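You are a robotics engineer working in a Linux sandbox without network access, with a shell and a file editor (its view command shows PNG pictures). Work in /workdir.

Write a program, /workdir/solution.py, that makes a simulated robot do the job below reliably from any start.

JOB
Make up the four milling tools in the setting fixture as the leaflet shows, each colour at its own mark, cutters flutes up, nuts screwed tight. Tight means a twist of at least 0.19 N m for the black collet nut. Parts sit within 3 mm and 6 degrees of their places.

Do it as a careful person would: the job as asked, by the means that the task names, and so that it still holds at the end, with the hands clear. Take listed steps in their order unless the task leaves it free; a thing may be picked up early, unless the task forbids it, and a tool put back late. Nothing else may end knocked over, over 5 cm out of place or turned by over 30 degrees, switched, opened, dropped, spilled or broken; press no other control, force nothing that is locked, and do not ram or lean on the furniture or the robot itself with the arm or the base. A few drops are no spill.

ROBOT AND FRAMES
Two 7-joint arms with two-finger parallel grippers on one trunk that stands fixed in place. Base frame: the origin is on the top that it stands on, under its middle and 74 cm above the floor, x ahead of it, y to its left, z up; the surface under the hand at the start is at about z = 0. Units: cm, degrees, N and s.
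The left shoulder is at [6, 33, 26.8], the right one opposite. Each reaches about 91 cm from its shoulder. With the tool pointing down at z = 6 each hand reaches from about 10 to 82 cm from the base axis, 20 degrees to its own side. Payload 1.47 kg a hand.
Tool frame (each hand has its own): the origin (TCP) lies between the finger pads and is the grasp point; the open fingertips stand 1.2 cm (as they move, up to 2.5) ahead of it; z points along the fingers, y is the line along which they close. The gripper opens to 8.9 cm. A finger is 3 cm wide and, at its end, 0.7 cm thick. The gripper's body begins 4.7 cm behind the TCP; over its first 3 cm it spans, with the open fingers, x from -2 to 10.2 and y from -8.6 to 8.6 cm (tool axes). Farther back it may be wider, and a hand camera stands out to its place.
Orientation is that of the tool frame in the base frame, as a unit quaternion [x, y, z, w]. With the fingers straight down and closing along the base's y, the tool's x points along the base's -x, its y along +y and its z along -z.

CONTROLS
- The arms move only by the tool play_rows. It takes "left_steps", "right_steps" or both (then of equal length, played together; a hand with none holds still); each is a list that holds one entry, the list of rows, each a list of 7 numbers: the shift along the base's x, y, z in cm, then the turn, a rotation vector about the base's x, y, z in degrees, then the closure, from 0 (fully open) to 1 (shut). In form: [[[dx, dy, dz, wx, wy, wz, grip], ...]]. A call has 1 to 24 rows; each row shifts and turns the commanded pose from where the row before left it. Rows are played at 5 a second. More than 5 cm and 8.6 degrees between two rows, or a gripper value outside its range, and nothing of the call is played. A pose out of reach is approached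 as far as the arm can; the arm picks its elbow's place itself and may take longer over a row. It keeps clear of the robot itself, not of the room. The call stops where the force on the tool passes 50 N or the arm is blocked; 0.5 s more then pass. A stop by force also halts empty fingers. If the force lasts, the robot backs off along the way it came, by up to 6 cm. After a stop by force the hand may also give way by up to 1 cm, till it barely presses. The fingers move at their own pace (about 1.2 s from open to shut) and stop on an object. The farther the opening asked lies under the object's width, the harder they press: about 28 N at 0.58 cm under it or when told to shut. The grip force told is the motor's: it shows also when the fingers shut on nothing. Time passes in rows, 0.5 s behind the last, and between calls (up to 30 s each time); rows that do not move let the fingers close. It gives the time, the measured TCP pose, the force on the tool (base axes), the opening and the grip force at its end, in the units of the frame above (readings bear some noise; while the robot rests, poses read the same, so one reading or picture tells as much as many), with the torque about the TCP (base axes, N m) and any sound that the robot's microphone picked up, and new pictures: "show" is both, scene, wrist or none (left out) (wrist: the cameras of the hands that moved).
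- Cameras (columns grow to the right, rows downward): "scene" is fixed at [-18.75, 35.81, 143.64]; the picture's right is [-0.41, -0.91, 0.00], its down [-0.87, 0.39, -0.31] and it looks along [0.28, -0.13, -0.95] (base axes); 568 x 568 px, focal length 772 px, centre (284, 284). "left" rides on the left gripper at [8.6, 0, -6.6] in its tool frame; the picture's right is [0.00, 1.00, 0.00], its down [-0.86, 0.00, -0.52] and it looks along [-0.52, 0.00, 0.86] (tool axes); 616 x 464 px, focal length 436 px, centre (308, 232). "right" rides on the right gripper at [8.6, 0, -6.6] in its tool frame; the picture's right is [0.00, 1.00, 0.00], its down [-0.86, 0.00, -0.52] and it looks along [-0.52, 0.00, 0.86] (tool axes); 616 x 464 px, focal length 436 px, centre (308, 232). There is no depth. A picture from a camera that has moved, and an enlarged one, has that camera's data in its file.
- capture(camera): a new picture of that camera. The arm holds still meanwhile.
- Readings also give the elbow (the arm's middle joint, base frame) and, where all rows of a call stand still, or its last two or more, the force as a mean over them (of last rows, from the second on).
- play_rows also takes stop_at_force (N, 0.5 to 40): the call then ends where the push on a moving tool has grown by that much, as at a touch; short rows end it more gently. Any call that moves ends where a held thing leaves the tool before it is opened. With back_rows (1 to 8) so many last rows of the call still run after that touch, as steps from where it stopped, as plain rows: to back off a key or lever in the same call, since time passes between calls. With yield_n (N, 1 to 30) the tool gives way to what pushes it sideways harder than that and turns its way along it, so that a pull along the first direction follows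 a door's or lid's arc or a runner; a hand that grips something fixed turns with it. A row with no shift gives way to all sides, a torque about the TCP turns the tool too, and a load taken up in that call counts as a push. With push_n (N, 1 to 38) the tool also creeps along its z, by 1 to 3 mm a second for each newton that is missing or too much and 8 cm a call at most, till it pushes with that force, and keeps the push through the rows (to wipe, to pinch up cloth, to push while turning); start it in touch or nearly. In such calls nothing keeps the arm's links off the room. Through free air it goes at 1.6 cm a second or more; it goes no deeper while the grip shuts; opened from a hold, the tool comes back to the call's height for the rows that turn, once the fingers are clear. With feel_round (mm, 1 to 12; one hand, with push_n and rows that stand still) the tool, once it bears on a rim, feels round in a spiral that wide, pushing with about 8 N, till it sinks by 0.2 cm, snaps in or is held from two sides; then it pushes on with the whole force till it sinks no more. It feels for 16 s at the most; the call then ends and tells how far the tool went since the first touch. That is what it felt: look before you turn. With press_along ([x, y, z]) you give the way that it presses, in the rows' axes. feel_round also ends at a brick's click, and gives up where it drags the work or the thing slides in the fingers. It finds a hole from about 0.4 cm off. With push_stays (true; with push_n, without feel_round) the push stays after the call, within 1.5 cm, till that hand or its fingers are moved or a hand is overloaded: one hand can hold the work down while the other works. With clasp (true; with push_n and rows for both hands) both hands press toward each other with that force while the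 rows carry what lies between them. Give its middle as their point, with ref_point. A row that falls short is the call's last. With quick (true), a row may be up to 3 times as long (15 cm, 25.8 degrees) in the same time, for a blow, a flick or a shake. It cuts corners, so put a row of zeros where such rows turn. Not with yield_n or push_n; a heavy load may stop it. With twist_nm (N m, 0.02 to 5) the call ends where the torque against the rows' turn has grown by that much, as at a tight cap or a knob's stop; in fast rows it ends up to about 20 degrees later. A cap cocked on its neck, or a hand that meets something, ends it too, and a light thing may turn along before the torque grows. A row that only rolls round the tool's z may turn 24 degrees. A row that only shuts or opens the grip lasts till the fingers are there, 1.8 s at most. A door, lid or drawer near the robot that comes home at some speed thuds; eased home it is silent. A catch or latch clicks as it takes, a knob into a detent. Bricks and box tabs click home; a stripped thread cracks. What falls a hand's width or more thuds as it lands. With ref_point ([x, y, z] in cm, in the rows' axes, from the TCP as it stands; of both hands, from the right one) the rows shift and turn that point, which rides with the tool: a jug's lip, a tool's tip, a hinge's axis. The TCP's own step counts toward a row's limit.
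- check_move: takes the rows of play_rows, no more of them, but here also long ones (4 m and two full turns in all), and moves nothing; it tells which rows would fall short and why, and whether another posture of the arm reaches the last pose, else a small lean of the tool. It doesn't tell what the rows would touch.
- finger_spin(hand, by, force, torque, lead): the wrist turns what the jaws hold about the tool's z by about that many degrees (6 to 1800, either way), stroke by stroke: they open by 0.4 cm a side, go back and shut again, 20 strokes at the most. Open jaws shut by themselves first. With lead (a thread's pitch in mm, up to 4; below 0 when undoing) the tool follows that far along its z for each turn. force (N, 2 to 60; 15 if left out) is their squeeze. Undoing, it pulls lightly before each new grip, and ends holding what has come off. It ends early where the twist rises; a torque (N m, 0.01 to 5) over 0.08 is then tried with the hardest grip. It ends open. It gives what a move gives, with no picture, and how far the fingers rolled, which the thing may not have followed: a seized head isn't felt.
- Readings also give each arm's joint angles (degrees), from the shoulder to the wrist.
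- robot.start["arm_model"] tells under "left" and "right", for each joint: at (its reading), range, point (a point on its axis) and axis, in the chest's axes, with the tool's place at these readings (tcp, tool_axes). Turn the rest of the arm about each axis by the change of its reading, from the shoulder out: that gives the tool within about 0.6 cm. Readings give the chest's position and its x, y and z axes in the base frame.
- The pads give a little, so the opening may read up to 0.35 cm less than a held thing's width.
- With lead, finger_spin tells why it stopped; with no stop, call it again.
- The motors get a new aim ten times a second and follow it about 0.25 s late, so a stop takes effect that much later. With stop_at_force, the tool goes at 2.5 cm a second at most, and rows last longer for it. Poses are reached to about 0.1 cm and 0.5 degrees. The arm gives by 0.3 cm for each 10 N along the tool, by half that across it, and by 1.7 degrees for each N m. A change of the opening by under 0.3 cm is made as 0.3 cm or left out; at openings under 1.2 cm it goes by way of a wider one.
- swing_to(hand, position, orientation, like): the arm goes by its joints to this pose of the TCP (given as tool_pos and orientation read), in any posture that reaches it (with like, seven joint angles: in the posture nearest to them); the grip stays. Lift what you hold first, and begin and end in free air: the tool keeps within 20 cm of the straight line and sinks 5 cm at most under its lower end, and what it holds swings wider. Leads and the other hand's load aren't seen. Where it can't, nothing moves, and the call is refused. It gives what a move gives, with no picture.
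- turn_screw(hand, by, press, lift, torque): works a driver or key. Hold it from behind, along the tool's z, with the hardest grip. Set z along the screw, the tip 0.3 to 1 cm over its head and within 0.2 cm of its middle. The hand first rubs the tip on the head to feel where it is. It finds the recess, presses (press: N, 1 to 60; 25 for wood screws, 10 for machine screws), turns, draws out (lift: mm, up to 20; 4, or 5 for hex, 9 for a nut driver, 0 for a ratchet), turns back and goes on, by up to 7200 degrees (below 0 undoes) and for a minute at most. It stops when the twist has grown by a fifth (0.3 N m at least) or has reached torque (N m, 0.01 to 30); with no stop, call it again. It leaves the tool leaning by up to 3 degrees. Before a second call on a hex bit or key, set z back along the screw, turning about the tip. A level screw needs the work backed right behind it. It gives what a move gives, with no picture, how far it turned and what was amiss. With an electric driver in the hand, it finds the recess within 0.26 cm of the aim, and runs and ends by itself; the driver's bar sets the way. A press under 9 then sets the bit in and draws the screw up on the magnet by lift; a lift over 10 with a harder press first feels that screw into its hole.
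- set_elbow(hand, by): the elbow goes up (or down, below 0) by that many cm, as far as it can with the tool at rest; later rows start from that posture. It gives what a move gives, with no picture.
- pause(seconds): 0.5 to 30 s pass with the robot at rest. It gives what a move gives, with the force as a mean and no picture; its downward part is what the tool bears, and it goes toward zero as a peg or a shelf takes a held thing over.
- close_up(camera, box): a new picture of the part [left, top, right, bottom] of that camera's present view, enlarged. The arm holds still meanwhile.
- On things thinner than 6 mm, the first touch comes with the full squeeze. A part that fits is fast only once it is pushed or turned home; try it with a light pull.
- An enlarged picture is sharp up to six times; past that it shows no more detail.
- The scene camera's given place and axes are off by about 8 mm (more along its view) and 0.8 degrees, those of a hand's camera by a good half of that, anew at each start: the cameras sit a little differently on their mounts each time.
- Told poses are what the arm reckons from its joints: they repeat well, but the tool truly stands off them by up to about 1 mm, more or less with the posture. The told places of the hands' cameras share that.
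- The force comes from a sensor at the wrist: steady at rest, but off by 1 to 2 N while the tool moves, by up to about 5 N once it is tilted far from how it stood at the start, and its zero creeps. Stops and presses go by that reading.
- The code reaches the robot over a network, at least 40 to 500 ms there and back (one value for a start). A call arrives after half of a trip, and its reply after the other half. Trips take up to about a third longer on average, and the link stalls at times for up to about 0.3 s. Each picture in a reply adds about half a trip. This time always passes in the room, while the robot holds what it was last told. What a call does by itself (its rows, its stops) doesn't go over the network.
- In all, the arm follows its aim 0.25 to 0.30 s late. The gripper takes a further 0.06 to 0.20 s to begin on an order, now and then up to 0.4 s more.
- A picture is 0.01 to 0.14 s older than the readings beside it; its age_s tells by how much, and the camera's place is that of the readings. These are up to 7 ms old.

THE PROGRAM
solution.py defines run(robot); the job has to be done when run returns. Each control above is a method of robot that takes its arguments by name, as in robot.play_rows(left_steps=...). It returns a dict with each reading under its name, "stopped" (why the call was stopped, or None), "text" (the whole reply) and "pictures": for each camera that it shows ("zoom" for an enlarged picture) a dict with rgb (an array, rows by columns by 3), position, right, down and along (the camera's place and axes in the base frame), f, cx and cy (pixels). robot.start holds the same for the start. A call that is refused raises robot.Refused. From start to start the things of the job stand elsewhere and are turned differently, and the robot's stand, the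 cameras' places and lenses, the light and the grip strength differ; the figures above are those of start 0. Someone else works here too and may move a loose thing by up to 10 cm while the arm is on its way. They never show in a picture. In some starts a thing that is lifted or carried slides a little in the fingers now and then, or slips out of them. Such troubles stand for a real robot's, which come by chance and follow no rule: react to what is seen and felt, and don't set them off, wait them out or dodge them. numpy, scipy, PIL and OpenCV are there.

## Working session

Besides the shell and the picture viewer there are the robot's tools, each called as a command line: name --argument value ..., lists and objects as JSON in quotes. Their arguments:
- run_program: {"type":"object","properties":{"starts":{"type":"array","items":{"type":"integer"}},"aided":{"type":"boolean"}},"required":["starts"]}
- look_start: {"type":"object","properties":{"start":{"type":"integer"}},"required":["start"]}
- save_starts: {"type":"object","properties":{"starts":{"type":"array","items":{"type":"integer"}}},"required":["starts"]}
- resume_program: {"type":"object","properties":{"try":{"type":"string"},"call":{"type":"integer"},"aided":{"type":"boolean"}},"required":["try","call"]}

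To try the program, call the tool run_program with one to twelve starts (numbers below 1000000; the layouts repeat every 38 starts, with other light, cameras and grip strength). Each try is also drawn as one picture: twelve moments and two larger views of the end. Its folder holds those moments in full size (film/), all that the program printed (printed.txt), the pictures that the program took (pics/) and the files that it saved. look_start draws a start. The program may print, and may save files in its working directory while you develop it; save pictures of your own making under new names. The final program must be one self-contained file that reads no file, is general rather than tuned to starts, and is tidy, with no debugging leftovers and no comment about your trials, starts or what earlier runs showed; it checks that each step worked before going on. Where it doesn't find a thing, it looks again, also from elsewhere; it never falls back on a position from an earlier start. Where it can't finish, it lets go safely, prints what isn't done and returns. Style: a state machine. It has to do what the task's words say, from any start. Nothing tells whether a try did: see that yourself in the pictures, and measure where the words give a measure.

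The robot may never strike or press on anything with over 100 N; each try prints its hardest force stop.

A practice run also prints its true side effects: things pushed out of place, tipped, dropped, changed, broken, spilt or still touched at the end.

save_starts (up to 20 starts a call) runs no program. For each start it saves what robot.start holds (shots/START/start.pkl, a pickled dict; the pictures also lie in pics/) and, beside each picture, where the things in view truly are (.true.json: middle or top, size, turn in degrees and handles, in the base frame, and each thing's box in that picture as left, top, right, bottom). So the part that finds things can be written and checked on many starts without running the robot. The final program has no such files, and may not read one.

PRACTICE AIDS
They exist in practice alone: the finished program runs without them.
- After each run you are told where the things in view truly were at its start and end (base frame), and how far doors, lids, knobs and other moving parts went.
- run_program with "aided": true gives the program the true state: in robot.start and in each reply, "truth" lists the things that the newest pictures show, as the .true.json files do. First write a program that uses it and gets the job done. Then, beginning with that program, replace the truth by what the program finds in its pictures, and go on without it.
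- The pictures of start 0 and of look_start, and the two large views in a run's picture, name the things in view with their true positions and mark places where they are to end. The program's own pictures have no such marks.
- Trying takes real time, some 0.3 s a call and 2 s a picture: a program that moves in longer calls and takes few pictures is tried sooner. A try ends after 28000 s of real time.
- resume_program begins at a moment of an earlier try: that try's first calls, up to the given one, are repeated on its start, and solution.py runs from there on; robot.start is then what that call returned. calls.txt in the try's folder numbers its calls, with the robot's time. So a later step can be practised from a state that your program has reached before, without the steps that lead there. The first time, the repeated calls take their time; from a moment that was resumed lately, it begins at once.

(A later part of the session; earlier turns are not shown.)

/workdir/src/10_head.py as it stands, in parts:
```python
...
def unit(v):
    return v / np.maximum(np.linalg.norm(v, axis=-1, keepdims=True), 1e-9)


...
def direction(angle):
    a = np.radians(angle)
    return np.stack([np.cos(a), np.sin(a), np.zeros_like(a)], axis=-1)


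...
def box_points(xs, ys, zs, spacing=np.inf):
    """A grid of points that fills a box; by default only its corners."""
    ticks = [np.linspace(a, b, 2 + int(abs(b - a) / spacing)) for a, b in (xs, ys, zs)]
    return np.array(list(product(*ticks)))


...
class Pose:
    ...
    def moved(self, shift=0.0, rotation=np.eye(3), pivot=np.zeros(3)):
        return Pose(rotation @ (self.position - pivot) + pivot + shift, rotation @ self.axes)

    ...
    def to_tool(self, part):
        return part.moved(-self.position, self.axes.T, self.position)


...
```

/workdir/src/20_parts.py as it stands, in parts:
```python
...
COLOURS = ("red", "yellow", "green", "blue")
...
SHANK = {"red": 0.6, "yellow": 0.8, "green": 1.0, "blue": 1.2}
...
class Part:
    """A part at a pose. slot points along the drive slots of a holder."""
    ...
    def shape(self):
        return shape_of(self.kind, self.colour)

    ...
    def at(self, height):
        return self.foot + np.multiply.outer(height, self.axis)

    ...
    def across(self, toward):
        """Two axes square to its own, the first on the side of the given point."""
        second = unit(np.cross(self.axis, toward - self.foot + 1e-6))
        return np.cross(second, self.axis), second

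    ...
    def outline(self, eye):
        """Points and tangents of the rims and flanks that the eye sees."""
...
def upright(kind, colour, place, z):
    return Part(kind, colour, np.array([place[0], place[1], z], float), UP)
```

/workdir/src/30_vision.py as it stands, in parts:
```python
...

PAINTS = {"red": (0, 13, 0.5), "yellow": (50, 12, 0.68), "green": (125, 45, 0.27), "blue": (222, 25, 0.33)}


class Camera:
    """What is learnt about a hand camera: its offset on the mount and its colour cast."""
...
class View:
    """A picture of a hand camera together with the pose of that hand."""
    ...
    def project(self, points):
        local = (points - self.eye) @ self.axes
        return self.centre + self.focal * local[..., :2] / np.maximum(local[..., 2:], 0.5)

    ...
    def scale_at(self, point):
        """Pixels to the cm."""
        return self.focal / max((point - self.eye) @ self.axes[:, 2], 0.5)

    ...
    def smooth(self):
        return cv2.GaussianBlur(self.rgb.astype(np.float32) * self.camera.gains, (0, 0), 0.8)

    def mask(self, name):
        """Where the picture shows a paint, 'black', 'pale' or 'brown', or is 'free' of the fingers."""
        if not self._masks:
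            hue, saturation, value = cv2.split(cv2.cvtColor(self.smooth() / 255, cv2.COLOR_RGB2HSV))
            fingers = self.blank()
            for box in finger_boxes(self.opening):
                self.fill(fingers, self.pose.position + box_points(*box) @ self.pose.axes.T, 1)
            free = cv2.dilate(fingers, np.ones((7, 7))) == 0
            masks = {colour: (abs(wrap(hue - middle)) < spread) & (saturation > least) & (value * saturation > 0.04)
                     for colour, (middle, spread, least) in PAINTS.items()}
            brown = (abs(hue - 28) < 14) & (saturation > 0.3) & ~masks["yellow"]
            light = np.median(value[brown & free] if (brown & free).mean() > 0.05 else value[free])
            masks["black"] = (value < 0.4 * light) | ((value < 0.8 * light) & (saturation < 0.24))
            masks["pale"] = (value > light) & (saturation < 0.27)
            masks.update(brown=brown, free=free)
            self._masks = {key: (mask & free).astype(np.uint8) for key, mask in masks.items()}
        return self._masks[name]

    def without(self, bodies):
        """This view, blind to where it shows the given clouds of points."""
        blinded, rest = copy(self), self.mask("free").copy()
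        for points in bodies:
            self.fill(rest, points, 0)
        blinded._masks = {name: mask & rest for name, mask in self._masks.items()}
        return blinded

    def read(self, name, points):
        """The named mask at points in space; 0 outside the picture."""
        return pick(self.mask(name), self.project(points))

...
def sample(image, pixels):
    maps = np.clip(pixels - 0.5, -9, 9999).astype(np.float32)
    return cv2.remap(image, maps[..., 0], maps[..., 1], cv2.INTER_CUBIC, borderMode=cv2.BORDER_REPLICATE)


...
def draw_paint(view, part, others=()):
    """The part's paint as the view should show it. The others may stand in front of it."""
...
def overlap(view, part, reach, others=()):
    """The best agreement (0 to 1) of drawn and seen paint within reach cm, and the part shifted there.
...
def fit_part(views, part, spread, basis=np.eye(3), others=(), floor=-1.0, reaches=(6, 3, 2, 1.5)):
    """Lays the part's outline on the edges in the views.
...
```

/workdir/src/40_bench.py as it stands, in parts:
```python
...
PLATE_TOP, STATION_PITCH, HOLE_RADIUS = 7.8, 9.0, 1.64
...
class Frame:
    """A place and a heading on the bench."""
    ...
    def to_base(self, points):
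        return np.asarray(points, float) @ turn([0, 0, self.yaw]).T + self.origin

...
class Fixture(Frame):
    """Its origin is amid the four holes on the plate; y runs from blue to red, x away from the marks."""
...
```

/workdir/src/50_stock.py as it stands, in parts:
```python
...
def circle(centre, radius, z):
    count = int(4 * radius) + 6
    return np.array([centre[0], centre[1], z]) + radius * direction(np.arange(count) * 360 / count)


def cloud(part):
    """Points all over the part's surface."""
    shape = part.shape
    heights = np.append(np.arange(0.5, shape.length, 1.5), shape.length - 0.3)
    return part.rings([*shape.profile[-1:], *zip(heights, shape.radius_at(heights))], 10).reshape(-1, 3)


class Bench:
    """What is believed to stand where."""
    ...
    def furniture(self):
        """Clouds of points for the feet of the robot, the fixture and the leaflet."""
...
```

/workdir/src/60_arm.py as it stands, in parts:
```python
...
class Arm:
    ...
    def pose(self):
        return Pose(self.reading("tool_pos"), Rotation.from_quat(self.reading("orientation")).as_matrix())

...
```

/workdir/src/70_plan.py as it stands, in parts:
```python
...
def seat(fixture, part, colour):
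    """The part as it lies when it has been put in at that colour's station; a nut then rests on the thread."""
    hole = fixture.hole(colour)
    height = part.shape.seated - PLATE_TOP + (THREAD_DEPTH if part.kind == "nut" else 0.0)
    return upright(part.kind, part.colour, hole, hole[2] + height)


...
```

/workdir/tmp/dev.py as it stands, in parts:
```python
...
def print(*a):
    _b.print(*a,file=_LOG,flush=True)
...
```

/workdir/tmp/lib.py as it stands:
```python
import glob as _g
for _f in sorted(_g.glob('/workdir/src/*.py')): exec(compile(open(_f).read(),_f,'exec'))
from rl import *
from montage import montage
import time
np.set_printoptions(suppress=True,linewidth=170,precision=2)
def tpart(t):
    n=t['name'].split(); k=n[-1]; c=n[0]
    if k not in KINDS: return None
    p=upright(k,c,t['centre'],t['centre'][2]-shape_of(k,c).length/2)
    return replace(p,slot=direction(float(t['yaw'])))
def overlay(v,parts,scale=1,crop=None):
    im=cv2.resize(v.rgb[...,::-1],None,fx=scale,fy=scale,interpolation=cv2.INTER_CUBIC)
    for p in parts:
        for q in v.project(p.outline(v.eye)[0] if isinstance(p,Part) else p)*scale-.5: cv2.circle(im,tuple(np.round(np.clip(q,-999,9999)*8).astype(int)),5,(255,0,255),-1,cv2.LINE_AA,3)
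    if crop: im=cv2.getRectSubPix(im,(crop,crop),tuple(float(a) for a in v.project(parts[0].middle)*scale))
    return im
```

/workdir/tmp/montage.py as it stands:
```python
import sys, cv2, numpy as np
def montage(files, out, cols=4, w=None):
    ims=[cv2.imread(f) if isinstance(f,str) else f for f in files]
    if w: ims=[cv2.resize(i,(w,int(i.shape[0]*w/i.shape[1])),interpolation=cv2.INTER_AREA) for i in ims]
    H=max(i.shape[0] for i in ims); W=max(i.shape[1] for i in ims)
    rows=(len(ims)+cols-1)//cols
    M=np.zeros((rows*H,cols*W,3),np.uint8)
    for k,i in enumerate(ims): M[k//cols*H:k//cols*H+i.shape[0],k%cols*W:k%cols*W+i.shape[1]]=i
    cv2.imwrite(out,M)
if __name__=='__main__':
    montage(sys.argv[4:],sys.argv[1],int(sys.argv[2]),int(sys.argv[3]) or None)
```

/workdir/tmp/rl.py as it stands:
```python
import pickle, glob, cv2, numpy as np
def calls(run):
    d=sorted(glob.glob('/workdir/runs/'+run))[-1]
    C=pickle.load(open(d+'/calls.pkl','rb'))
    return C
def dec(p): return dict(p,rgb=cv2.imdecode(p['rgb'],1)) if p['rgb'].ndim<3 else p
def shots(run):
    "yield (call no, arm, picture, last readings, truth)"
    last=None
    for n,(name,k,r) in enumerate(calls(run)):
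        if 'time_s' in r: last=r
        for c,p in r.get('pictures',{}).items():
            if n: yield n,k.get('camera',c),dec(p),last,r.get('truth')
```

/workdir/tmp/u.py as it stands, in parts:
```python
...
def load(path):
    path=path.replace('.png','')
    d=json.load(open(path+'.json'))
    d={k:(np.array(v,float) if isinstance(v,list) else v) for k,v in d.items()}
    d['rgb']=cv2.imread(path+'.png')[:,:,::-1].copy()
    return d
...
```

```bash
cd /workdir/tmp && cat >> lib.py <<'E'
def P(t): return t and Part(*t)
def views(run):
    "list of dict(n,name,view,ctx,truth parts,r)"
    C=calls(run); cal=C[0][2]['cal']; cams={}; out=[]
    for a in ('left','right'):
        cams[a]=Camera(); cams[a].mount,cams[a].gains=cal[a][:2]
    for n,(name,k,r) in enumerate(C):
        for c,p in r.get('pictures',{}).items():
            if n and c in cams and 'time_s' in r:
                x=dict(r['ctx'],n=n,r=r,cam=c,run=run,fixture=cal[c][2] and Fixture(*cal[c][2]),leaflet=cal['leaflet'] and Frame(*cal['leaflet']))
                x['view']=View(dec(p),cams[c],np.array(r[c+'_tool_pos']),r[c+'_width'])
                x['state']=x['state'][-1] if x['state'] else ''
                x['part']=P(x['part']); x['held']=P(x['held']); x['fitted']={k:P(v) for k,v in x['fitted'].items()}; x['loose']=[P(v) for v in x['loose']]
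                x['truth']=[p for p in map(tpart,r.get('truth') or []) if p]
                out.append(x)
    return out
def crop(v,point,half,size=240,mask=None,parts=(),text=''):
    c=v.project(point); h=half*v.scale_at(point); k=size/(2*h)
    M=np.array([[k,0,size/2-k*(c[0]-.5)-.5],[0,k,size/2-k*(c[1]-.5)-.5]])
    im=cv2.warpAffine(np.ascontiguousarray(v.rgb[...,::-1]),M,(size,size),flags=cv2.INTER_CUBIC)
    if mask:
        m=cv2.warpAffine(v.mask(mask),M,(size,size),flags=cv2.INTER_NEAREST)
        cv2.drawContours(im,cv2.findContours(m,cv2.RETR_LIST,cv2.CHAIN_APPROX_NONE)[0],-1,(255,255,0),1)
    for p in parts:
        for q in (v.project(p.outline(v.eye)[0])-c)*k+size/2-.5: cv2.circle(im,tuple(np.round(np.clip(q,-999,9999)*8).astype(int)),4,(255,0,255),-1,cv2.LINE_AA,3)
    cv2.putText(im,text,(2,12),0,.42,(0,0,0),3); cv2.putText(im,text,(2,12),0,.42,(255,255,255),1)
    return im
E
python3 -c "
from lib import *
ims=[];seen=set()
for run in ('012_start0','012_start10'):
  for x in views(run):
    key=(run,x['kind'],x['colour'],x['state'])
    if x['state'] in('approach','grasp') and key not in seen and x['kind']!='nut':
        seen.add(key); p=x['part']; ims.append(crop(x['view'],p.middle,p.shape.radius+1,230,p.colour,text='%d %s'%(x['n'],x['cam'])))
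montage(ims,'m.jpg',8)
"
```

```text
(no output)
```

View /workdir/tmp/m.jpg

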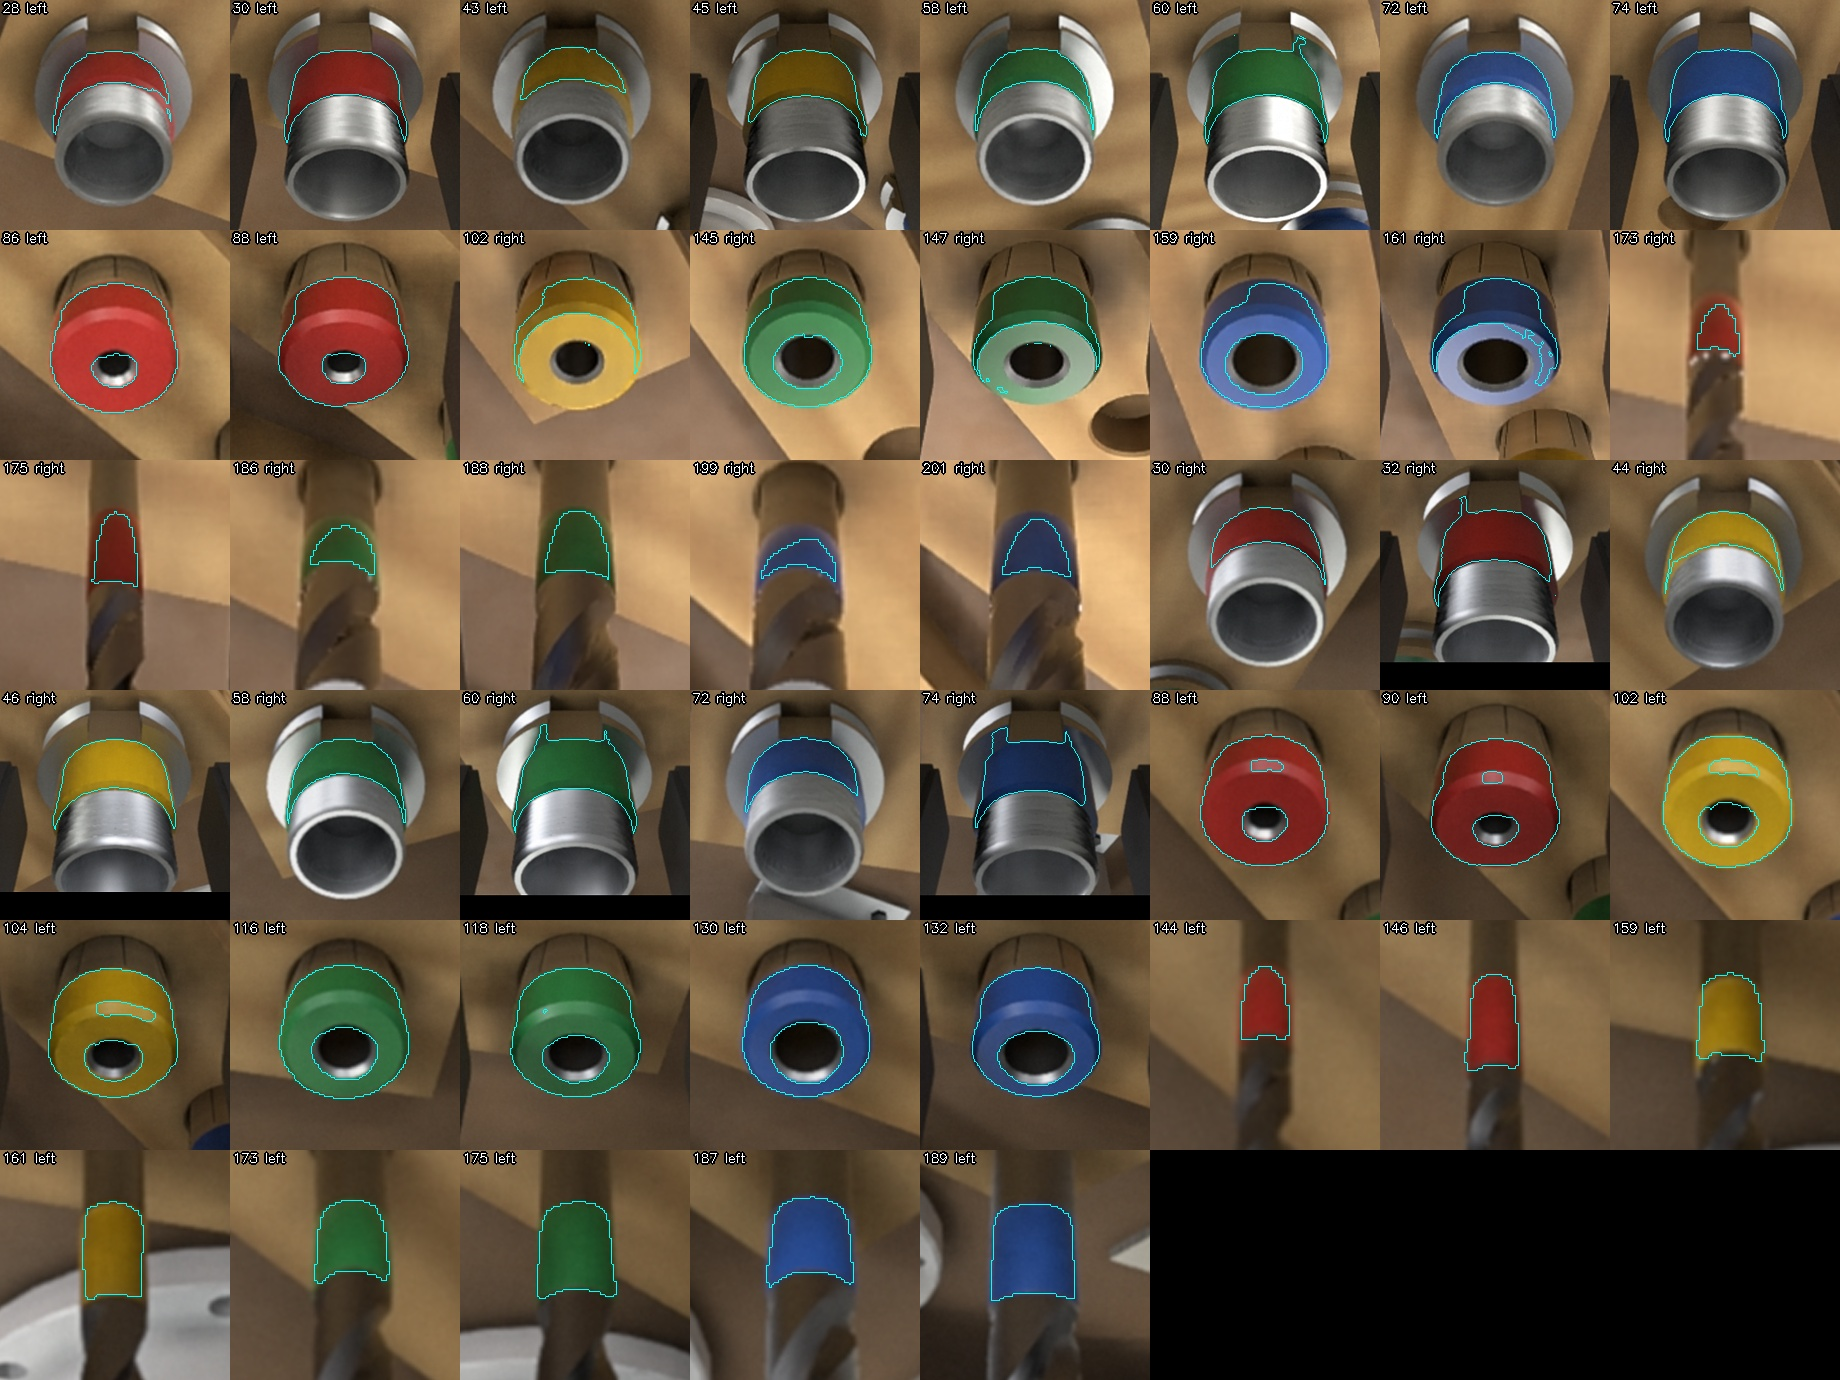

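```bash
cd /workdir/tmp && cat > hs.py <<'E'
from lib import *
import sys
H={c:np.zeros((2,200,720)) for c in COLOURS}
for run in sys.argv[1:]:
  seen=set()
  for x in views(run):
    key=(x['kind'],x['colour'],x['state'],x['view'].opening<x['part'].shape.width+.5 if x['part'] else 0)
    if x['state'] in('approach','grasp') and key not in seen and x['kind']!='nut':
        seen.add(key); p=x['part']; v=x['view']
        p,_=fit_part([v],p,(.3,.3,.04,.3,.3,.01),floor=p.shape.rack)
        d=draw_paint(v,p); h,s,val=cv2.split(cv2.cvtColor(v.smooth()/255,cv2.COLOR_RGB2HSV))
        fg=cv2.erode(d,np.ones((3,3)))>0
        B=Bench(); B.fixture,B.leaflet=x['fixture'],x['leaflet']
        rest=v.without(B.furniture()+[cloud(q.moved(sh)) for q in x['loose']+list(x['fitted'].values()) if q.colour==p.colour and q.kind!=p.kind for sh in box_points((-.3,.3),(-.3,.3),(0,0))[::2]]).mask('free')
        bg=(cv2.dilate(d,np.ones((7,7)))==0)&(cv2.dilate(d,np.ones((91,91)))>0)&(rest>0)
        for k,m in enumerate((fg,bg)):
            m=m&(val*s>0.025)
            np.add.at(H[p.colour][k],(np.clip((s[m]*200).astype(int),0,199),((h[m]+60)%360*2).astype(int)),1/max(m.sum(),1))
ims=[]
for c in COLOURS:
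    f=lambda a:np.clip(np.log10(a*1e5+1)*70,0,255)
    im=np.dstack([f(H[c][1]),f(H[c][0]),f(H[c][1])]).astype(np.uint8); im=cv2.resize(im,None,fx=2,fy=1.5)
    for hue in range(-60,300,10): cv2.line(im,((hue+60)*4,0),((hue+60)*4,300),(50,50,50)); cv2.putText(im,str(hue),((hue+60)*4,295),0,.35,(255,255,255))
    for s in range(10): cv2.line(im,(0,s*30),(1440,s*30),(50,50,50)); cv2.putText(im,str(s),(0,s*30+10),0,.35,(255,255,255))
    ims.append(im)
montage(ims,'m.png',1)
E
python3 hs.py 012_start0 012_start10
```

```text
(no output)
```

View /workdir/tmp/m.png

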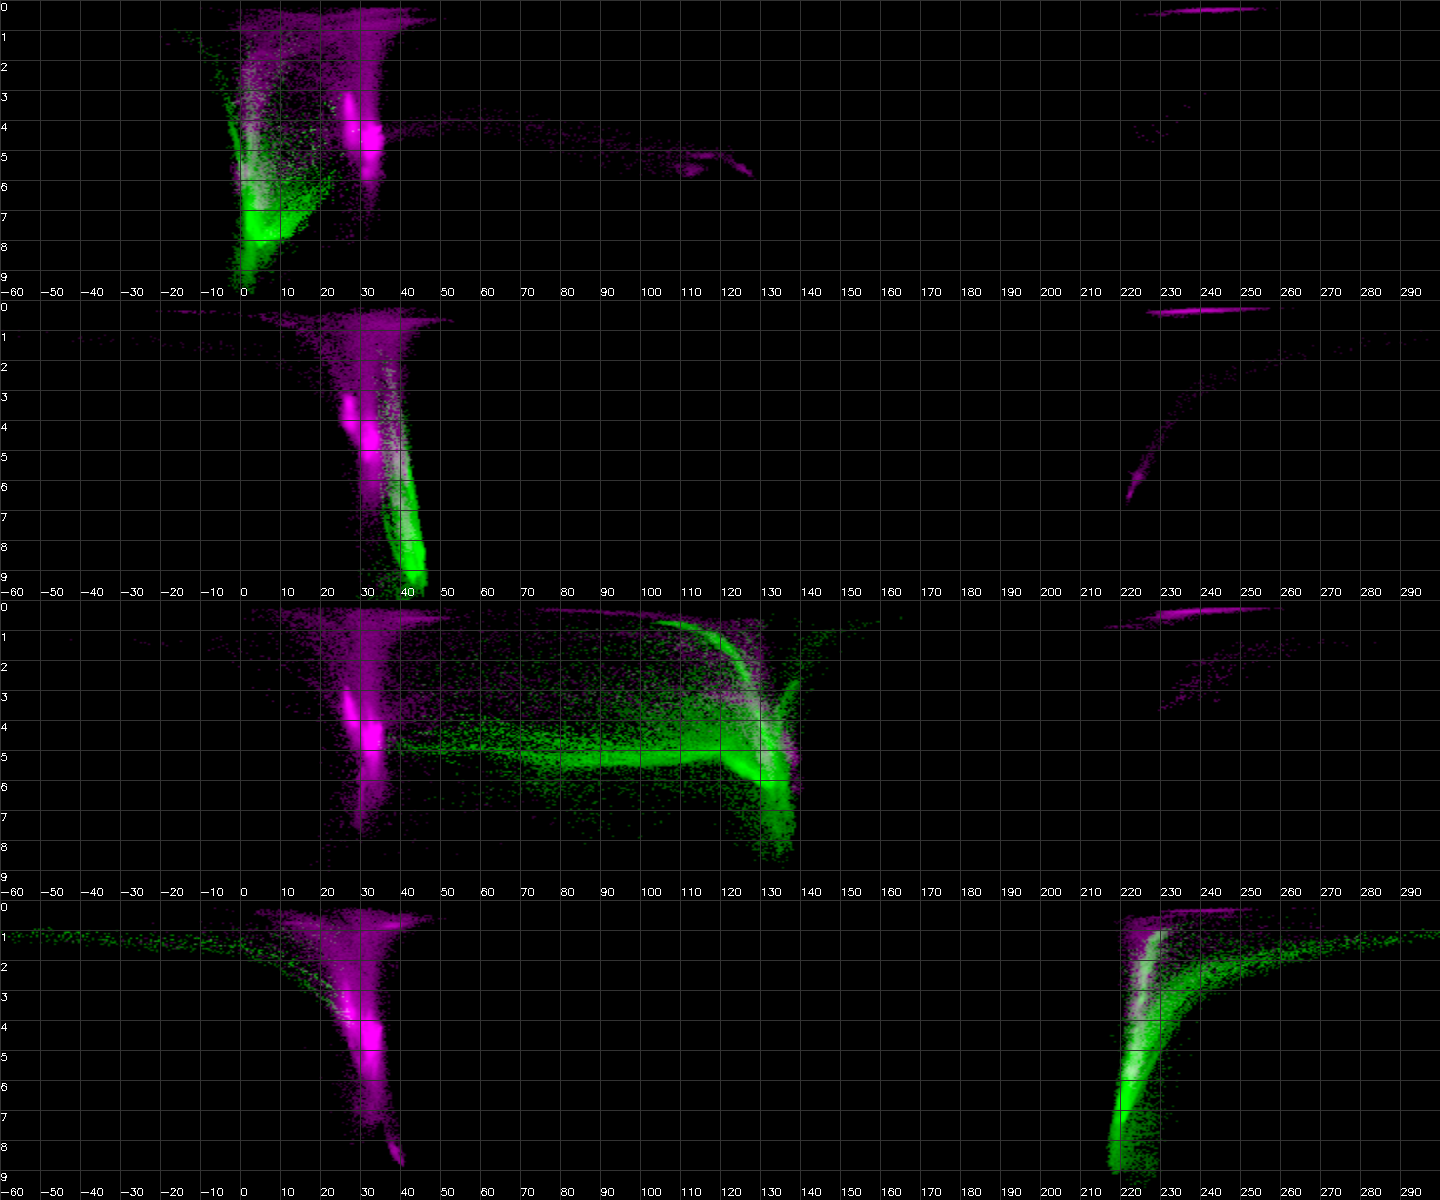

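```bash
cd /workdir/tmp && python3 -c "
from lib import *
R=[]
for s in list(range(39))+[48]:
    st=pickle.load(open('../shots/%d/start.pkl'%s,'rb'))
    for a in ('left','right'):
        v=View(st['pictures'][a],Camera(),np.array(st[a+'_tool_pos']),8.9)
        im=v.smooth(); h,sa,val=cv2.split(cv2.cvtColor(im/255,cv2.COLOR_RGB2HSV)); b=v.mask('brown')>0
        w=(val>.55)&(val<.92)&(sa<.1)
        R.append([s,np.percentile(h[b],30),np.percentile(h[b],99),np.median(sa[b]),np.median(val[b]),*(np.median(im[w]/im[w].mean(1,keepdims=True),0) if w.sum()>500 else [1,1,1])])
R=np.array(R); print(np.percentile(R,[0,5,25,50,75,95,100],axis=0))
"
```

```text
[[ 0.   23.19 28.37  0.32  0.28  0.95  0.98  0.94]
 [ 1.95 25.51 30.89  0.34  0.29  0.96  1.    0.95]
 [ 9.75 27.4  33.64  0.36  0.37  1.    1.    0.96]
 [19.5  28.19 34.99  0.4   0.4   1.01  1.01  0.98]
 [29.25 29.05 36.4   0.43  0.47  1.03  1.01  1.  ]
 [37.05 30.54 39.49  0.47  0.54  1.05  1.02  1.03]
 [48.   33.58 41.47  0.5   0.7   1.05  1.03  1.04]]
```

```bash
cd /workdir && python3 - <<'E'
p='src/30_vision.py'; s=open(p).read()
s=s.replace('''PAINTS = {"red": (0, 13, 0.5), "yellow": (50, 12, 0.68), "green": (125, 45, 0.27), "blue": (222, 25, 0.33)}
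''','''# The middle and the spread of each paint's hue, and its least saturation.
PAINTS = {"red": (-2, 18, 0.38), "yellow": (48, 14, 0.45), "green": (113, 53, 0.17), "blue": (245, 45, 0.18)}
''')
s=s.replace('''            brown = (abs''','''            masks["yellow"] &= (hue > 37.5) | (saturation > 0.74)
            brown = (abs''')
open(p,'w').write(s)
E
cd tmp && cat > t2.py <<'E'
from lib import *
import sys
ims=[];seen=set()
for run in sys.argv[1:]:
  for x in views(run):
    key=(run,x['kind'],x['colour'],x['state'])
    if x['state']=='carry' and key not in seen:
        seen.add(key); v=x['view']; p=v.pose.to_base(x['held'])
        q,s=fit_part([v],p,(.5,.5,.5,3,3,.01),basis=v.pose.axes)
        h=v.pose.to_tool(q); o='%s %s ov %.2f sh %.2f %s %s'%(x['n'],p,overlap(v,p,.1)[0],s,h.foot-x['held'].foot,np.degrees(h.axis-x['held'].axis)[:2].round(1))
        st=[f for (k,c),f in x['fitted'].items() if c==x['colour']]; show=[q]
        if st:
            st=[seat(x['fixture'],f,x['colour']) for f in st]; t=st[:2][-1]
            u,s=fit_part([v],t,(.3,.3,.01,.01,.01,.01),others=[q]+[f for f in st if f is not t],floor=PLATE_TOP); show.append(u)
            o+=' | target %.2f %s'%(s,(u.foot-t.foot)@v.pose.axes)
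        print(o)
        if x['colour'] in('red','green'): ims.append(crop(v,p.at(p.shape.length*(.25 if p.kind!='holder' else .8)),3.6,460,None,show,str(x['n'])))
montage(ims,'m.jpg',4)
E
python3 t2.py 012_start0 012_start10
```

```text
34 red holder ov 0.89 sh 0.81 [-0.11 -0.04 -0.01] [ 0.7 -0. ]
50 yellow holder ov 0.88 sh 0.82 [-0.13 -0.01  0.01] [0.7 0.1]
64 green holder ov 0.82 sh 0.68 [-0.07 -0.03 -0.01] [ 0.5 -0.1]
78 blue holder ov 0.78 sh 0.66 [-0.1  -0.01 -0.02] [ 0.7 -0. ]
92 red collet ov 0.88 sh 0.84 [ 0.15  0.09 -0.15] [-0.6 -0.2] | target 0.96 [ 0.01 -0.02 -0.  ]
151 green collet ov 0.84 sh 0.88 [ 0.12  0.05 -0.11] [-0.7 -1.6] | target 0.93 [-0.02  0.01  0.  ]
165 blue collet ov 0.84 sh 0.77 [ 0.17 -0.09 -0.15] [-0.6  1.4] | target 0.97 [0.01 0.04 0.  ]
179 red cutter ov 0.82 sh 0.87 [-0.11 -0.01  0.03] [0.8 0.1] | target 0.75 [-0.   -0.04  0.  ]
192 green cutter ov 0.90 sh 0.90 [-0.18 -0.03  0.26] [-0.2 -0. ] | target 0.81 [ 0.05 -0.05 -0.  ]
256 black nut ov 0.91 sh 0.93 [-0.06 -0.04  0.06] [-0.1  0.1] | target 0.71 [ 0.05 -0.03  0.  ]
2365 black nut ov 0.90 sh 0.82 [-0.05 -0.02  0.01] [ 0.  -0.1] | target 0.71 [-0.03  0.03 -0.  ]
36 red holder ov 0.80 sh 0.37 [-0.11 -0.01 -0.09] [ 1.1 -0.1]
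50 yellow holder ov 0.80 sh 0.45 [-0.1   0.03 -0.09] [0.9 0.1]
64 green holder ov 0.79 sh 0.64 [-0.14  0.05 -0.01] [ 0.9 -0. ]
78 blue holder ov 0.79 sh 0.41 [-0.11 -0.01 -0.09] [ 0.9 -0. ]
94 red collet ov 0.68 sh 0.59 [ 0.14  0.12 -0.11] [-0.9 -1.7] | target 0.81 [-0.02 -0.01 -0.  ]
108 yellow collet ov 0.44 sh 0.19 [-0.08  0.15 -0.07] [ 1.9 -1.7] | target 0.85 [ 0.   -0.01  0.  ]
122 green collet ov 0.50 sh 0.15 [ 0.13 -0.06 -0.11] [-0.5  1.8] | target 0.84 [-0.05 -0.    0.  ]
136 blue collet ov 0.83 sh 0.82 [ 0.12  0.11 -0.09] [-1.2 -2. ] | target 0.81 [-0.01 -0.02 -0.  ]
151 red cutter ov 0.80 sh 0.95 [-0.2  -0.    0.32] [-0.3  0. ] | target 0.78 [ 0.04  0.02 -0.01]
165 yellow cutter ov 0.88 sh 0.81 [-0.15  0.09  0.18] [0.4 0.1] | target 0.83 [ 0.    0.02 -0.  ]
179 green cutter ov 0.91 sh 1.00 [-0.18  0.01  0.32] [-0.5  0.2] | target 0.78 [ 0.06  0.04 -0.02]
193 blue cutter ov 0.91 sh 0.95 [ 0.03 -0.03  0.16] [-2.4  0.7] | target 0.69 [ 0.05  0.   -0.03]
207 black nut ov 0.91 sh 0.90 [-0.09 -0.01  0.07] [0.1 0. ] | target 0.76 [0.07 0.04 0.  ]
2309 black nut ov 0.93 sh 0.97 [-0.05  0.04  0.06] [-0.2  0.3] | target 0.72 [0.02 0.05 0.  ]
4412 black nut ov 0.81 sh 0.75 [-0.06  0.02  0.04] [0.1 0.1] | target 0.70 [0.06 0.05 0.  ]
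6515 black nut ov 0.92 sh 0.92 [-0.07  0.02  0.05] [-0.2  0.3] | target 0.59 [-0.04  0.01 -0.  ]
```

View /workdir/tmp/m.jpg

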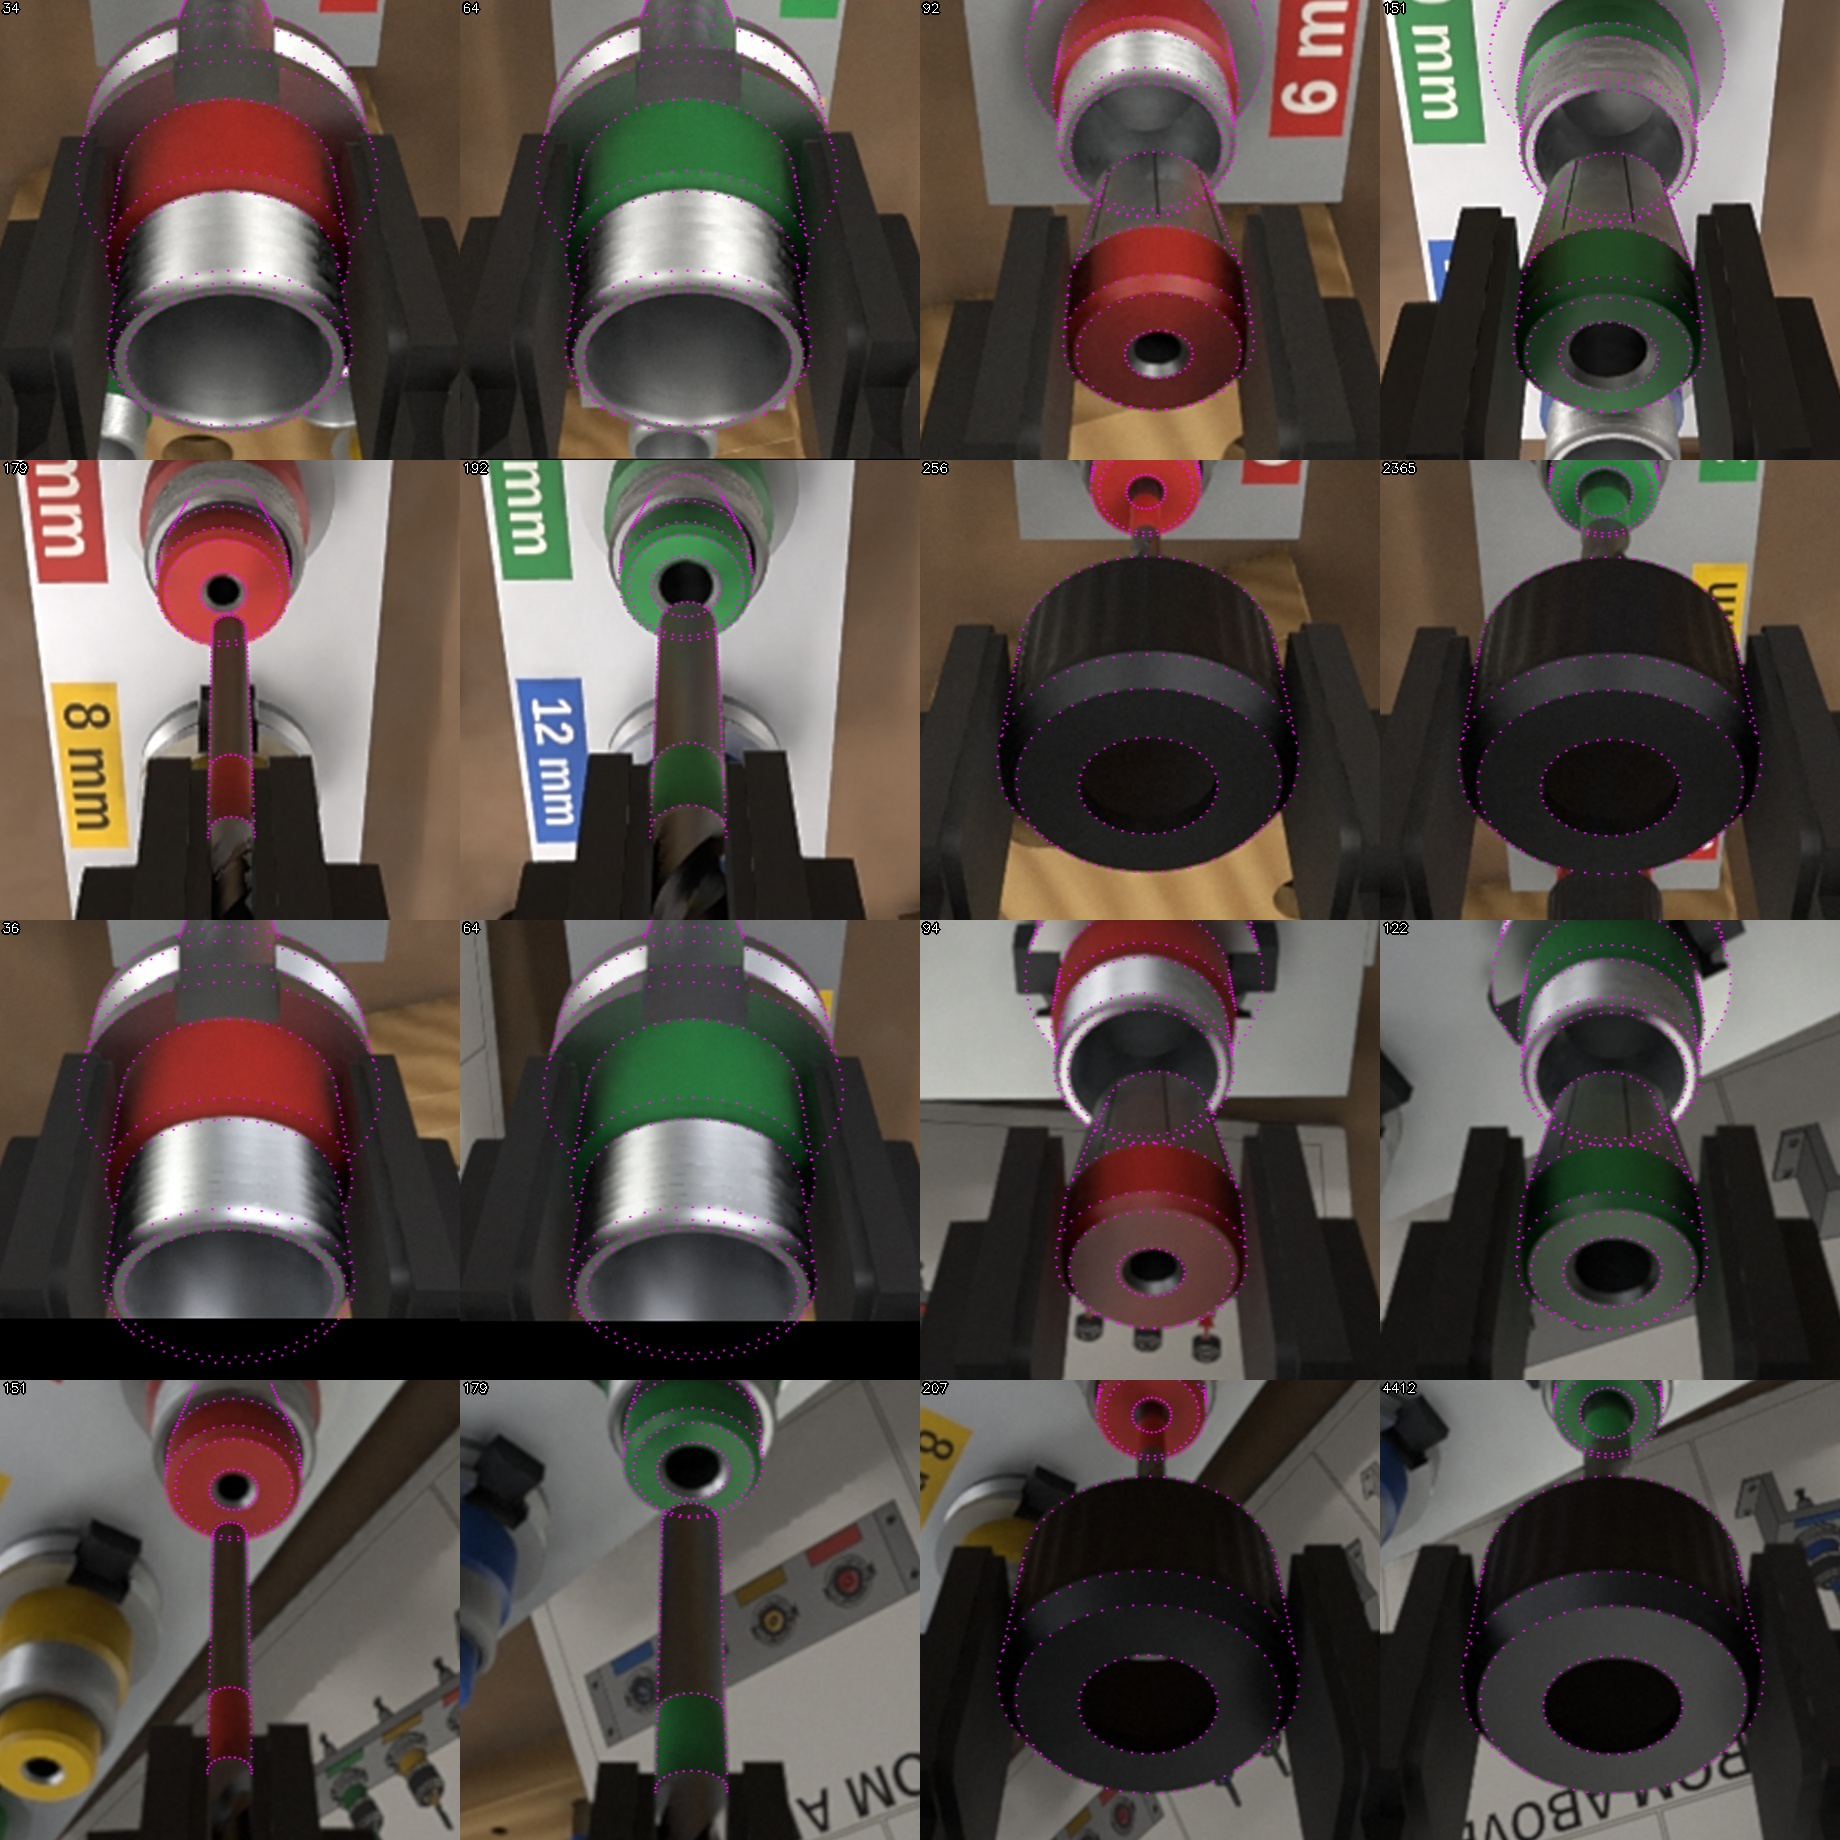

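```bash
cd /workdir/tmp && cat > t3.py <<'E'
from lib import *
import sys
# rectify every view of a kind onto (radius,height) scores: mean edge strength of ring (h,r)
X=[x for run in sys.argv[1:] for x in views(run) if x['state'] in('approach','grasp','carry')]
out=[]
for kind,hs,rs in (('holder',(6.6,12.4),(1.0,2.8)),('collet',(-.4,3.8),(.2,1.5)),('cutter',(-.5,8.4),(-.4,.4)),('nut',(-.4,3),(.7,2.4))):
    H=np.arange(*hs,.02); R=np.arange(*rs,.02); A=np.zeros((len(H),len(R))); N=0; seen=set()
    for x in X:
        key=(x['run'],x['kind'],x['colour'],x['state'])
        if x['kind']!=kind or key in seen: continue
        seen.add(key); v=x['view']
        p=v.pose.to_base(x['held']) if x['state']=='carry' else upright(kind,x['part'].colour,x['part'].middle,x['part'].shape.stored)
        p,s=fit_part([v],p,(.3,.3,.001,.001,.001,.001),floor=-1 if x['state']=='carry' else p.shape.rack)
        im=cv2.GaussianBlur(v.rgb.astype(np.float32),(0,0),.6); f,g=p.across(v.eye)
        a=direction(np.arange(-84,85,6.)); sp=a[:,:1]*f+a[:,1:2]*g; tg=a[:,:1]*g-a[:,1:2]*f
        RR=R+(SHANK[p.colour]/2 if kind=='cutter' else 0)
        pts=p.at(H)[:,None,None]+RR[None,:,None,None]*sp; px=v.project(pts); nn=unit(v.project(pts+.01*tg)-px)[...,::-1]*[1,-1]
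        S=lambda q:sample(im,q.reshape(len(H),-1,2)).reshape(len(H),len(R),-1,3)
        A+=np.sqrt(np.linalg.norm(S(px+.5*nn)-S(px-.5*nn),axis=-1)).mean(-1); N+=1
    A=(A/N).astype(np.float32); pk=np.argwhere((A==cv2.dilate(A,np.ones((7,7))))&(A>np.median(A)*1.15))
    print(kind,sorted([(round(float(H[i]),2),round(float(R[j]),2),round(float(A[i,j]),1)) for i,j in pk]))
E
python3 t3.py 012_start0 012_start10
```

```text
holder [(6.92, 2.06, 2.6), (7.42, 2.52, 6.0), (8.18, 2.5, 5.1), (8.58, 2.5, 3.6), (8.6, 1.8, 4.2), (9.04, 2.78, 2.5), (9.28, 1.82, 2.3), (9.5, 1.82, 2.3), (9.74, 1.82, 2.3), (9.92, 1.82, 2.4), (10.02, 1.82, 2.4), (10.3, 1.8, 3.3), (10.42, 1.58, 6.2), (10.44, 1.3, 2.4), (10.52, 1.2, 2.3), (10.66, 1.38, 2.3), (10.78, 1.32, 2.4), (10.86, 1.22, 2.5), (10.94, 1.32, 2.5), (10.94, 1.62, 2.8), (11.06, 1.6, 2.9), (11.1, 1.34, 2.5), (11.18, 2.24, 2.4), (11.24, 1.62, 2.9), (11.32, 2.36, 2.3), (11.36, 1.6, 2.9), (11.38, 2.08, 2.3), (11.42, 1.0, 3.7), (11.54, 1.62, 2.9), (11.66, 1.28, 4.3), (11.74, 2.24, 2.1), (11.82, 1.6, 3.4), (12.0, 1.34, 7.2), (12.02, 1.5, 6.1), (12.16, 1.54, 4.6), (12.28, 1.88, 2.6), (12.4, 2.02, 2.5)]
collet [(-0.4, 0.46, 2.3), (0.06, 0.7, 2.5), (0.14, 1.0, 2.7), (0.26, 0.8, 2.5), (0.36, 0.72, 2.4), (0.88, 1.1, 4.0), (0.94, 0.2, 2.4), (1.16, 1.26, 4.1), (1.74, 1.22, 2.8), (2.14, 0.32, 2.7), (2.3, 1.24, 4.3), (2.4, 0.2, 2.5), (2.88, 0.2, 2.9), (3.12, 0.44, 3.0), (3.24, 1.24, 4.0), (3.28, 0.6, 3.0), (3.3, 0.5, 3.1), (3.4, 1.1, 4.6), (3.42, 0.62, 3.0), (3.48, 0.5, 3.1), (3.78, 0.2, 2.5)]
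cutter [(0.08, -0.02, 2.6), (1.98, 0.12, 4.7), (2.58, 0.02, 2.3), (3.18, 0.02, 2.5), (3.58, 0.02, 2.6), (4.0, 0.0, 4.2), (4.5, 0.02, 3.3), (4.66, 0.02, 3.2), (5.08, 0.02, 3.1), (5.32, 0.02, 4.6), (5.78, 0.0, 2.7), (6.28, 0.0, 2.8), (6.72, -0.38, 2.1), (6.74, 0.0, 2.8), (6.86, 0.0, 2.8), (6.98, 0.0, 2.8), (7.02, -0.28, 2.2), (7.1, 0.0, 2.8), (7.18, -0.3, 2.4), (7.28, 0.0, 2.8), (7.54, -0.16, 2.6), (7.64, -0.38, 2.5), (7.96, -0.04, 4.5), (8.14, -0.4, 3.1), (8.2, -0.2, 2.9), (8.24, -0.08, 2.8)]
nut [(-0.28, 2.34, 1.6), (-0.14, 2.32, 1.7), (0.06, 2.1, 5.3), (0.5, 0.7, 1.9), (0.86, 1.0, 1.8), (0.98, 1.1, 1.8), (1.22, 1.3, 1.8), (1.36, 2.12, 1.8), (1.42, 2.26, 1.6), (1.78, 1.74, 2.0), (2.24, 2.1, 4.0), (2.62, 0.94, 5.1), (2.62, 1.82, 3.8), (2.8, 2.38, 1.6)]
```

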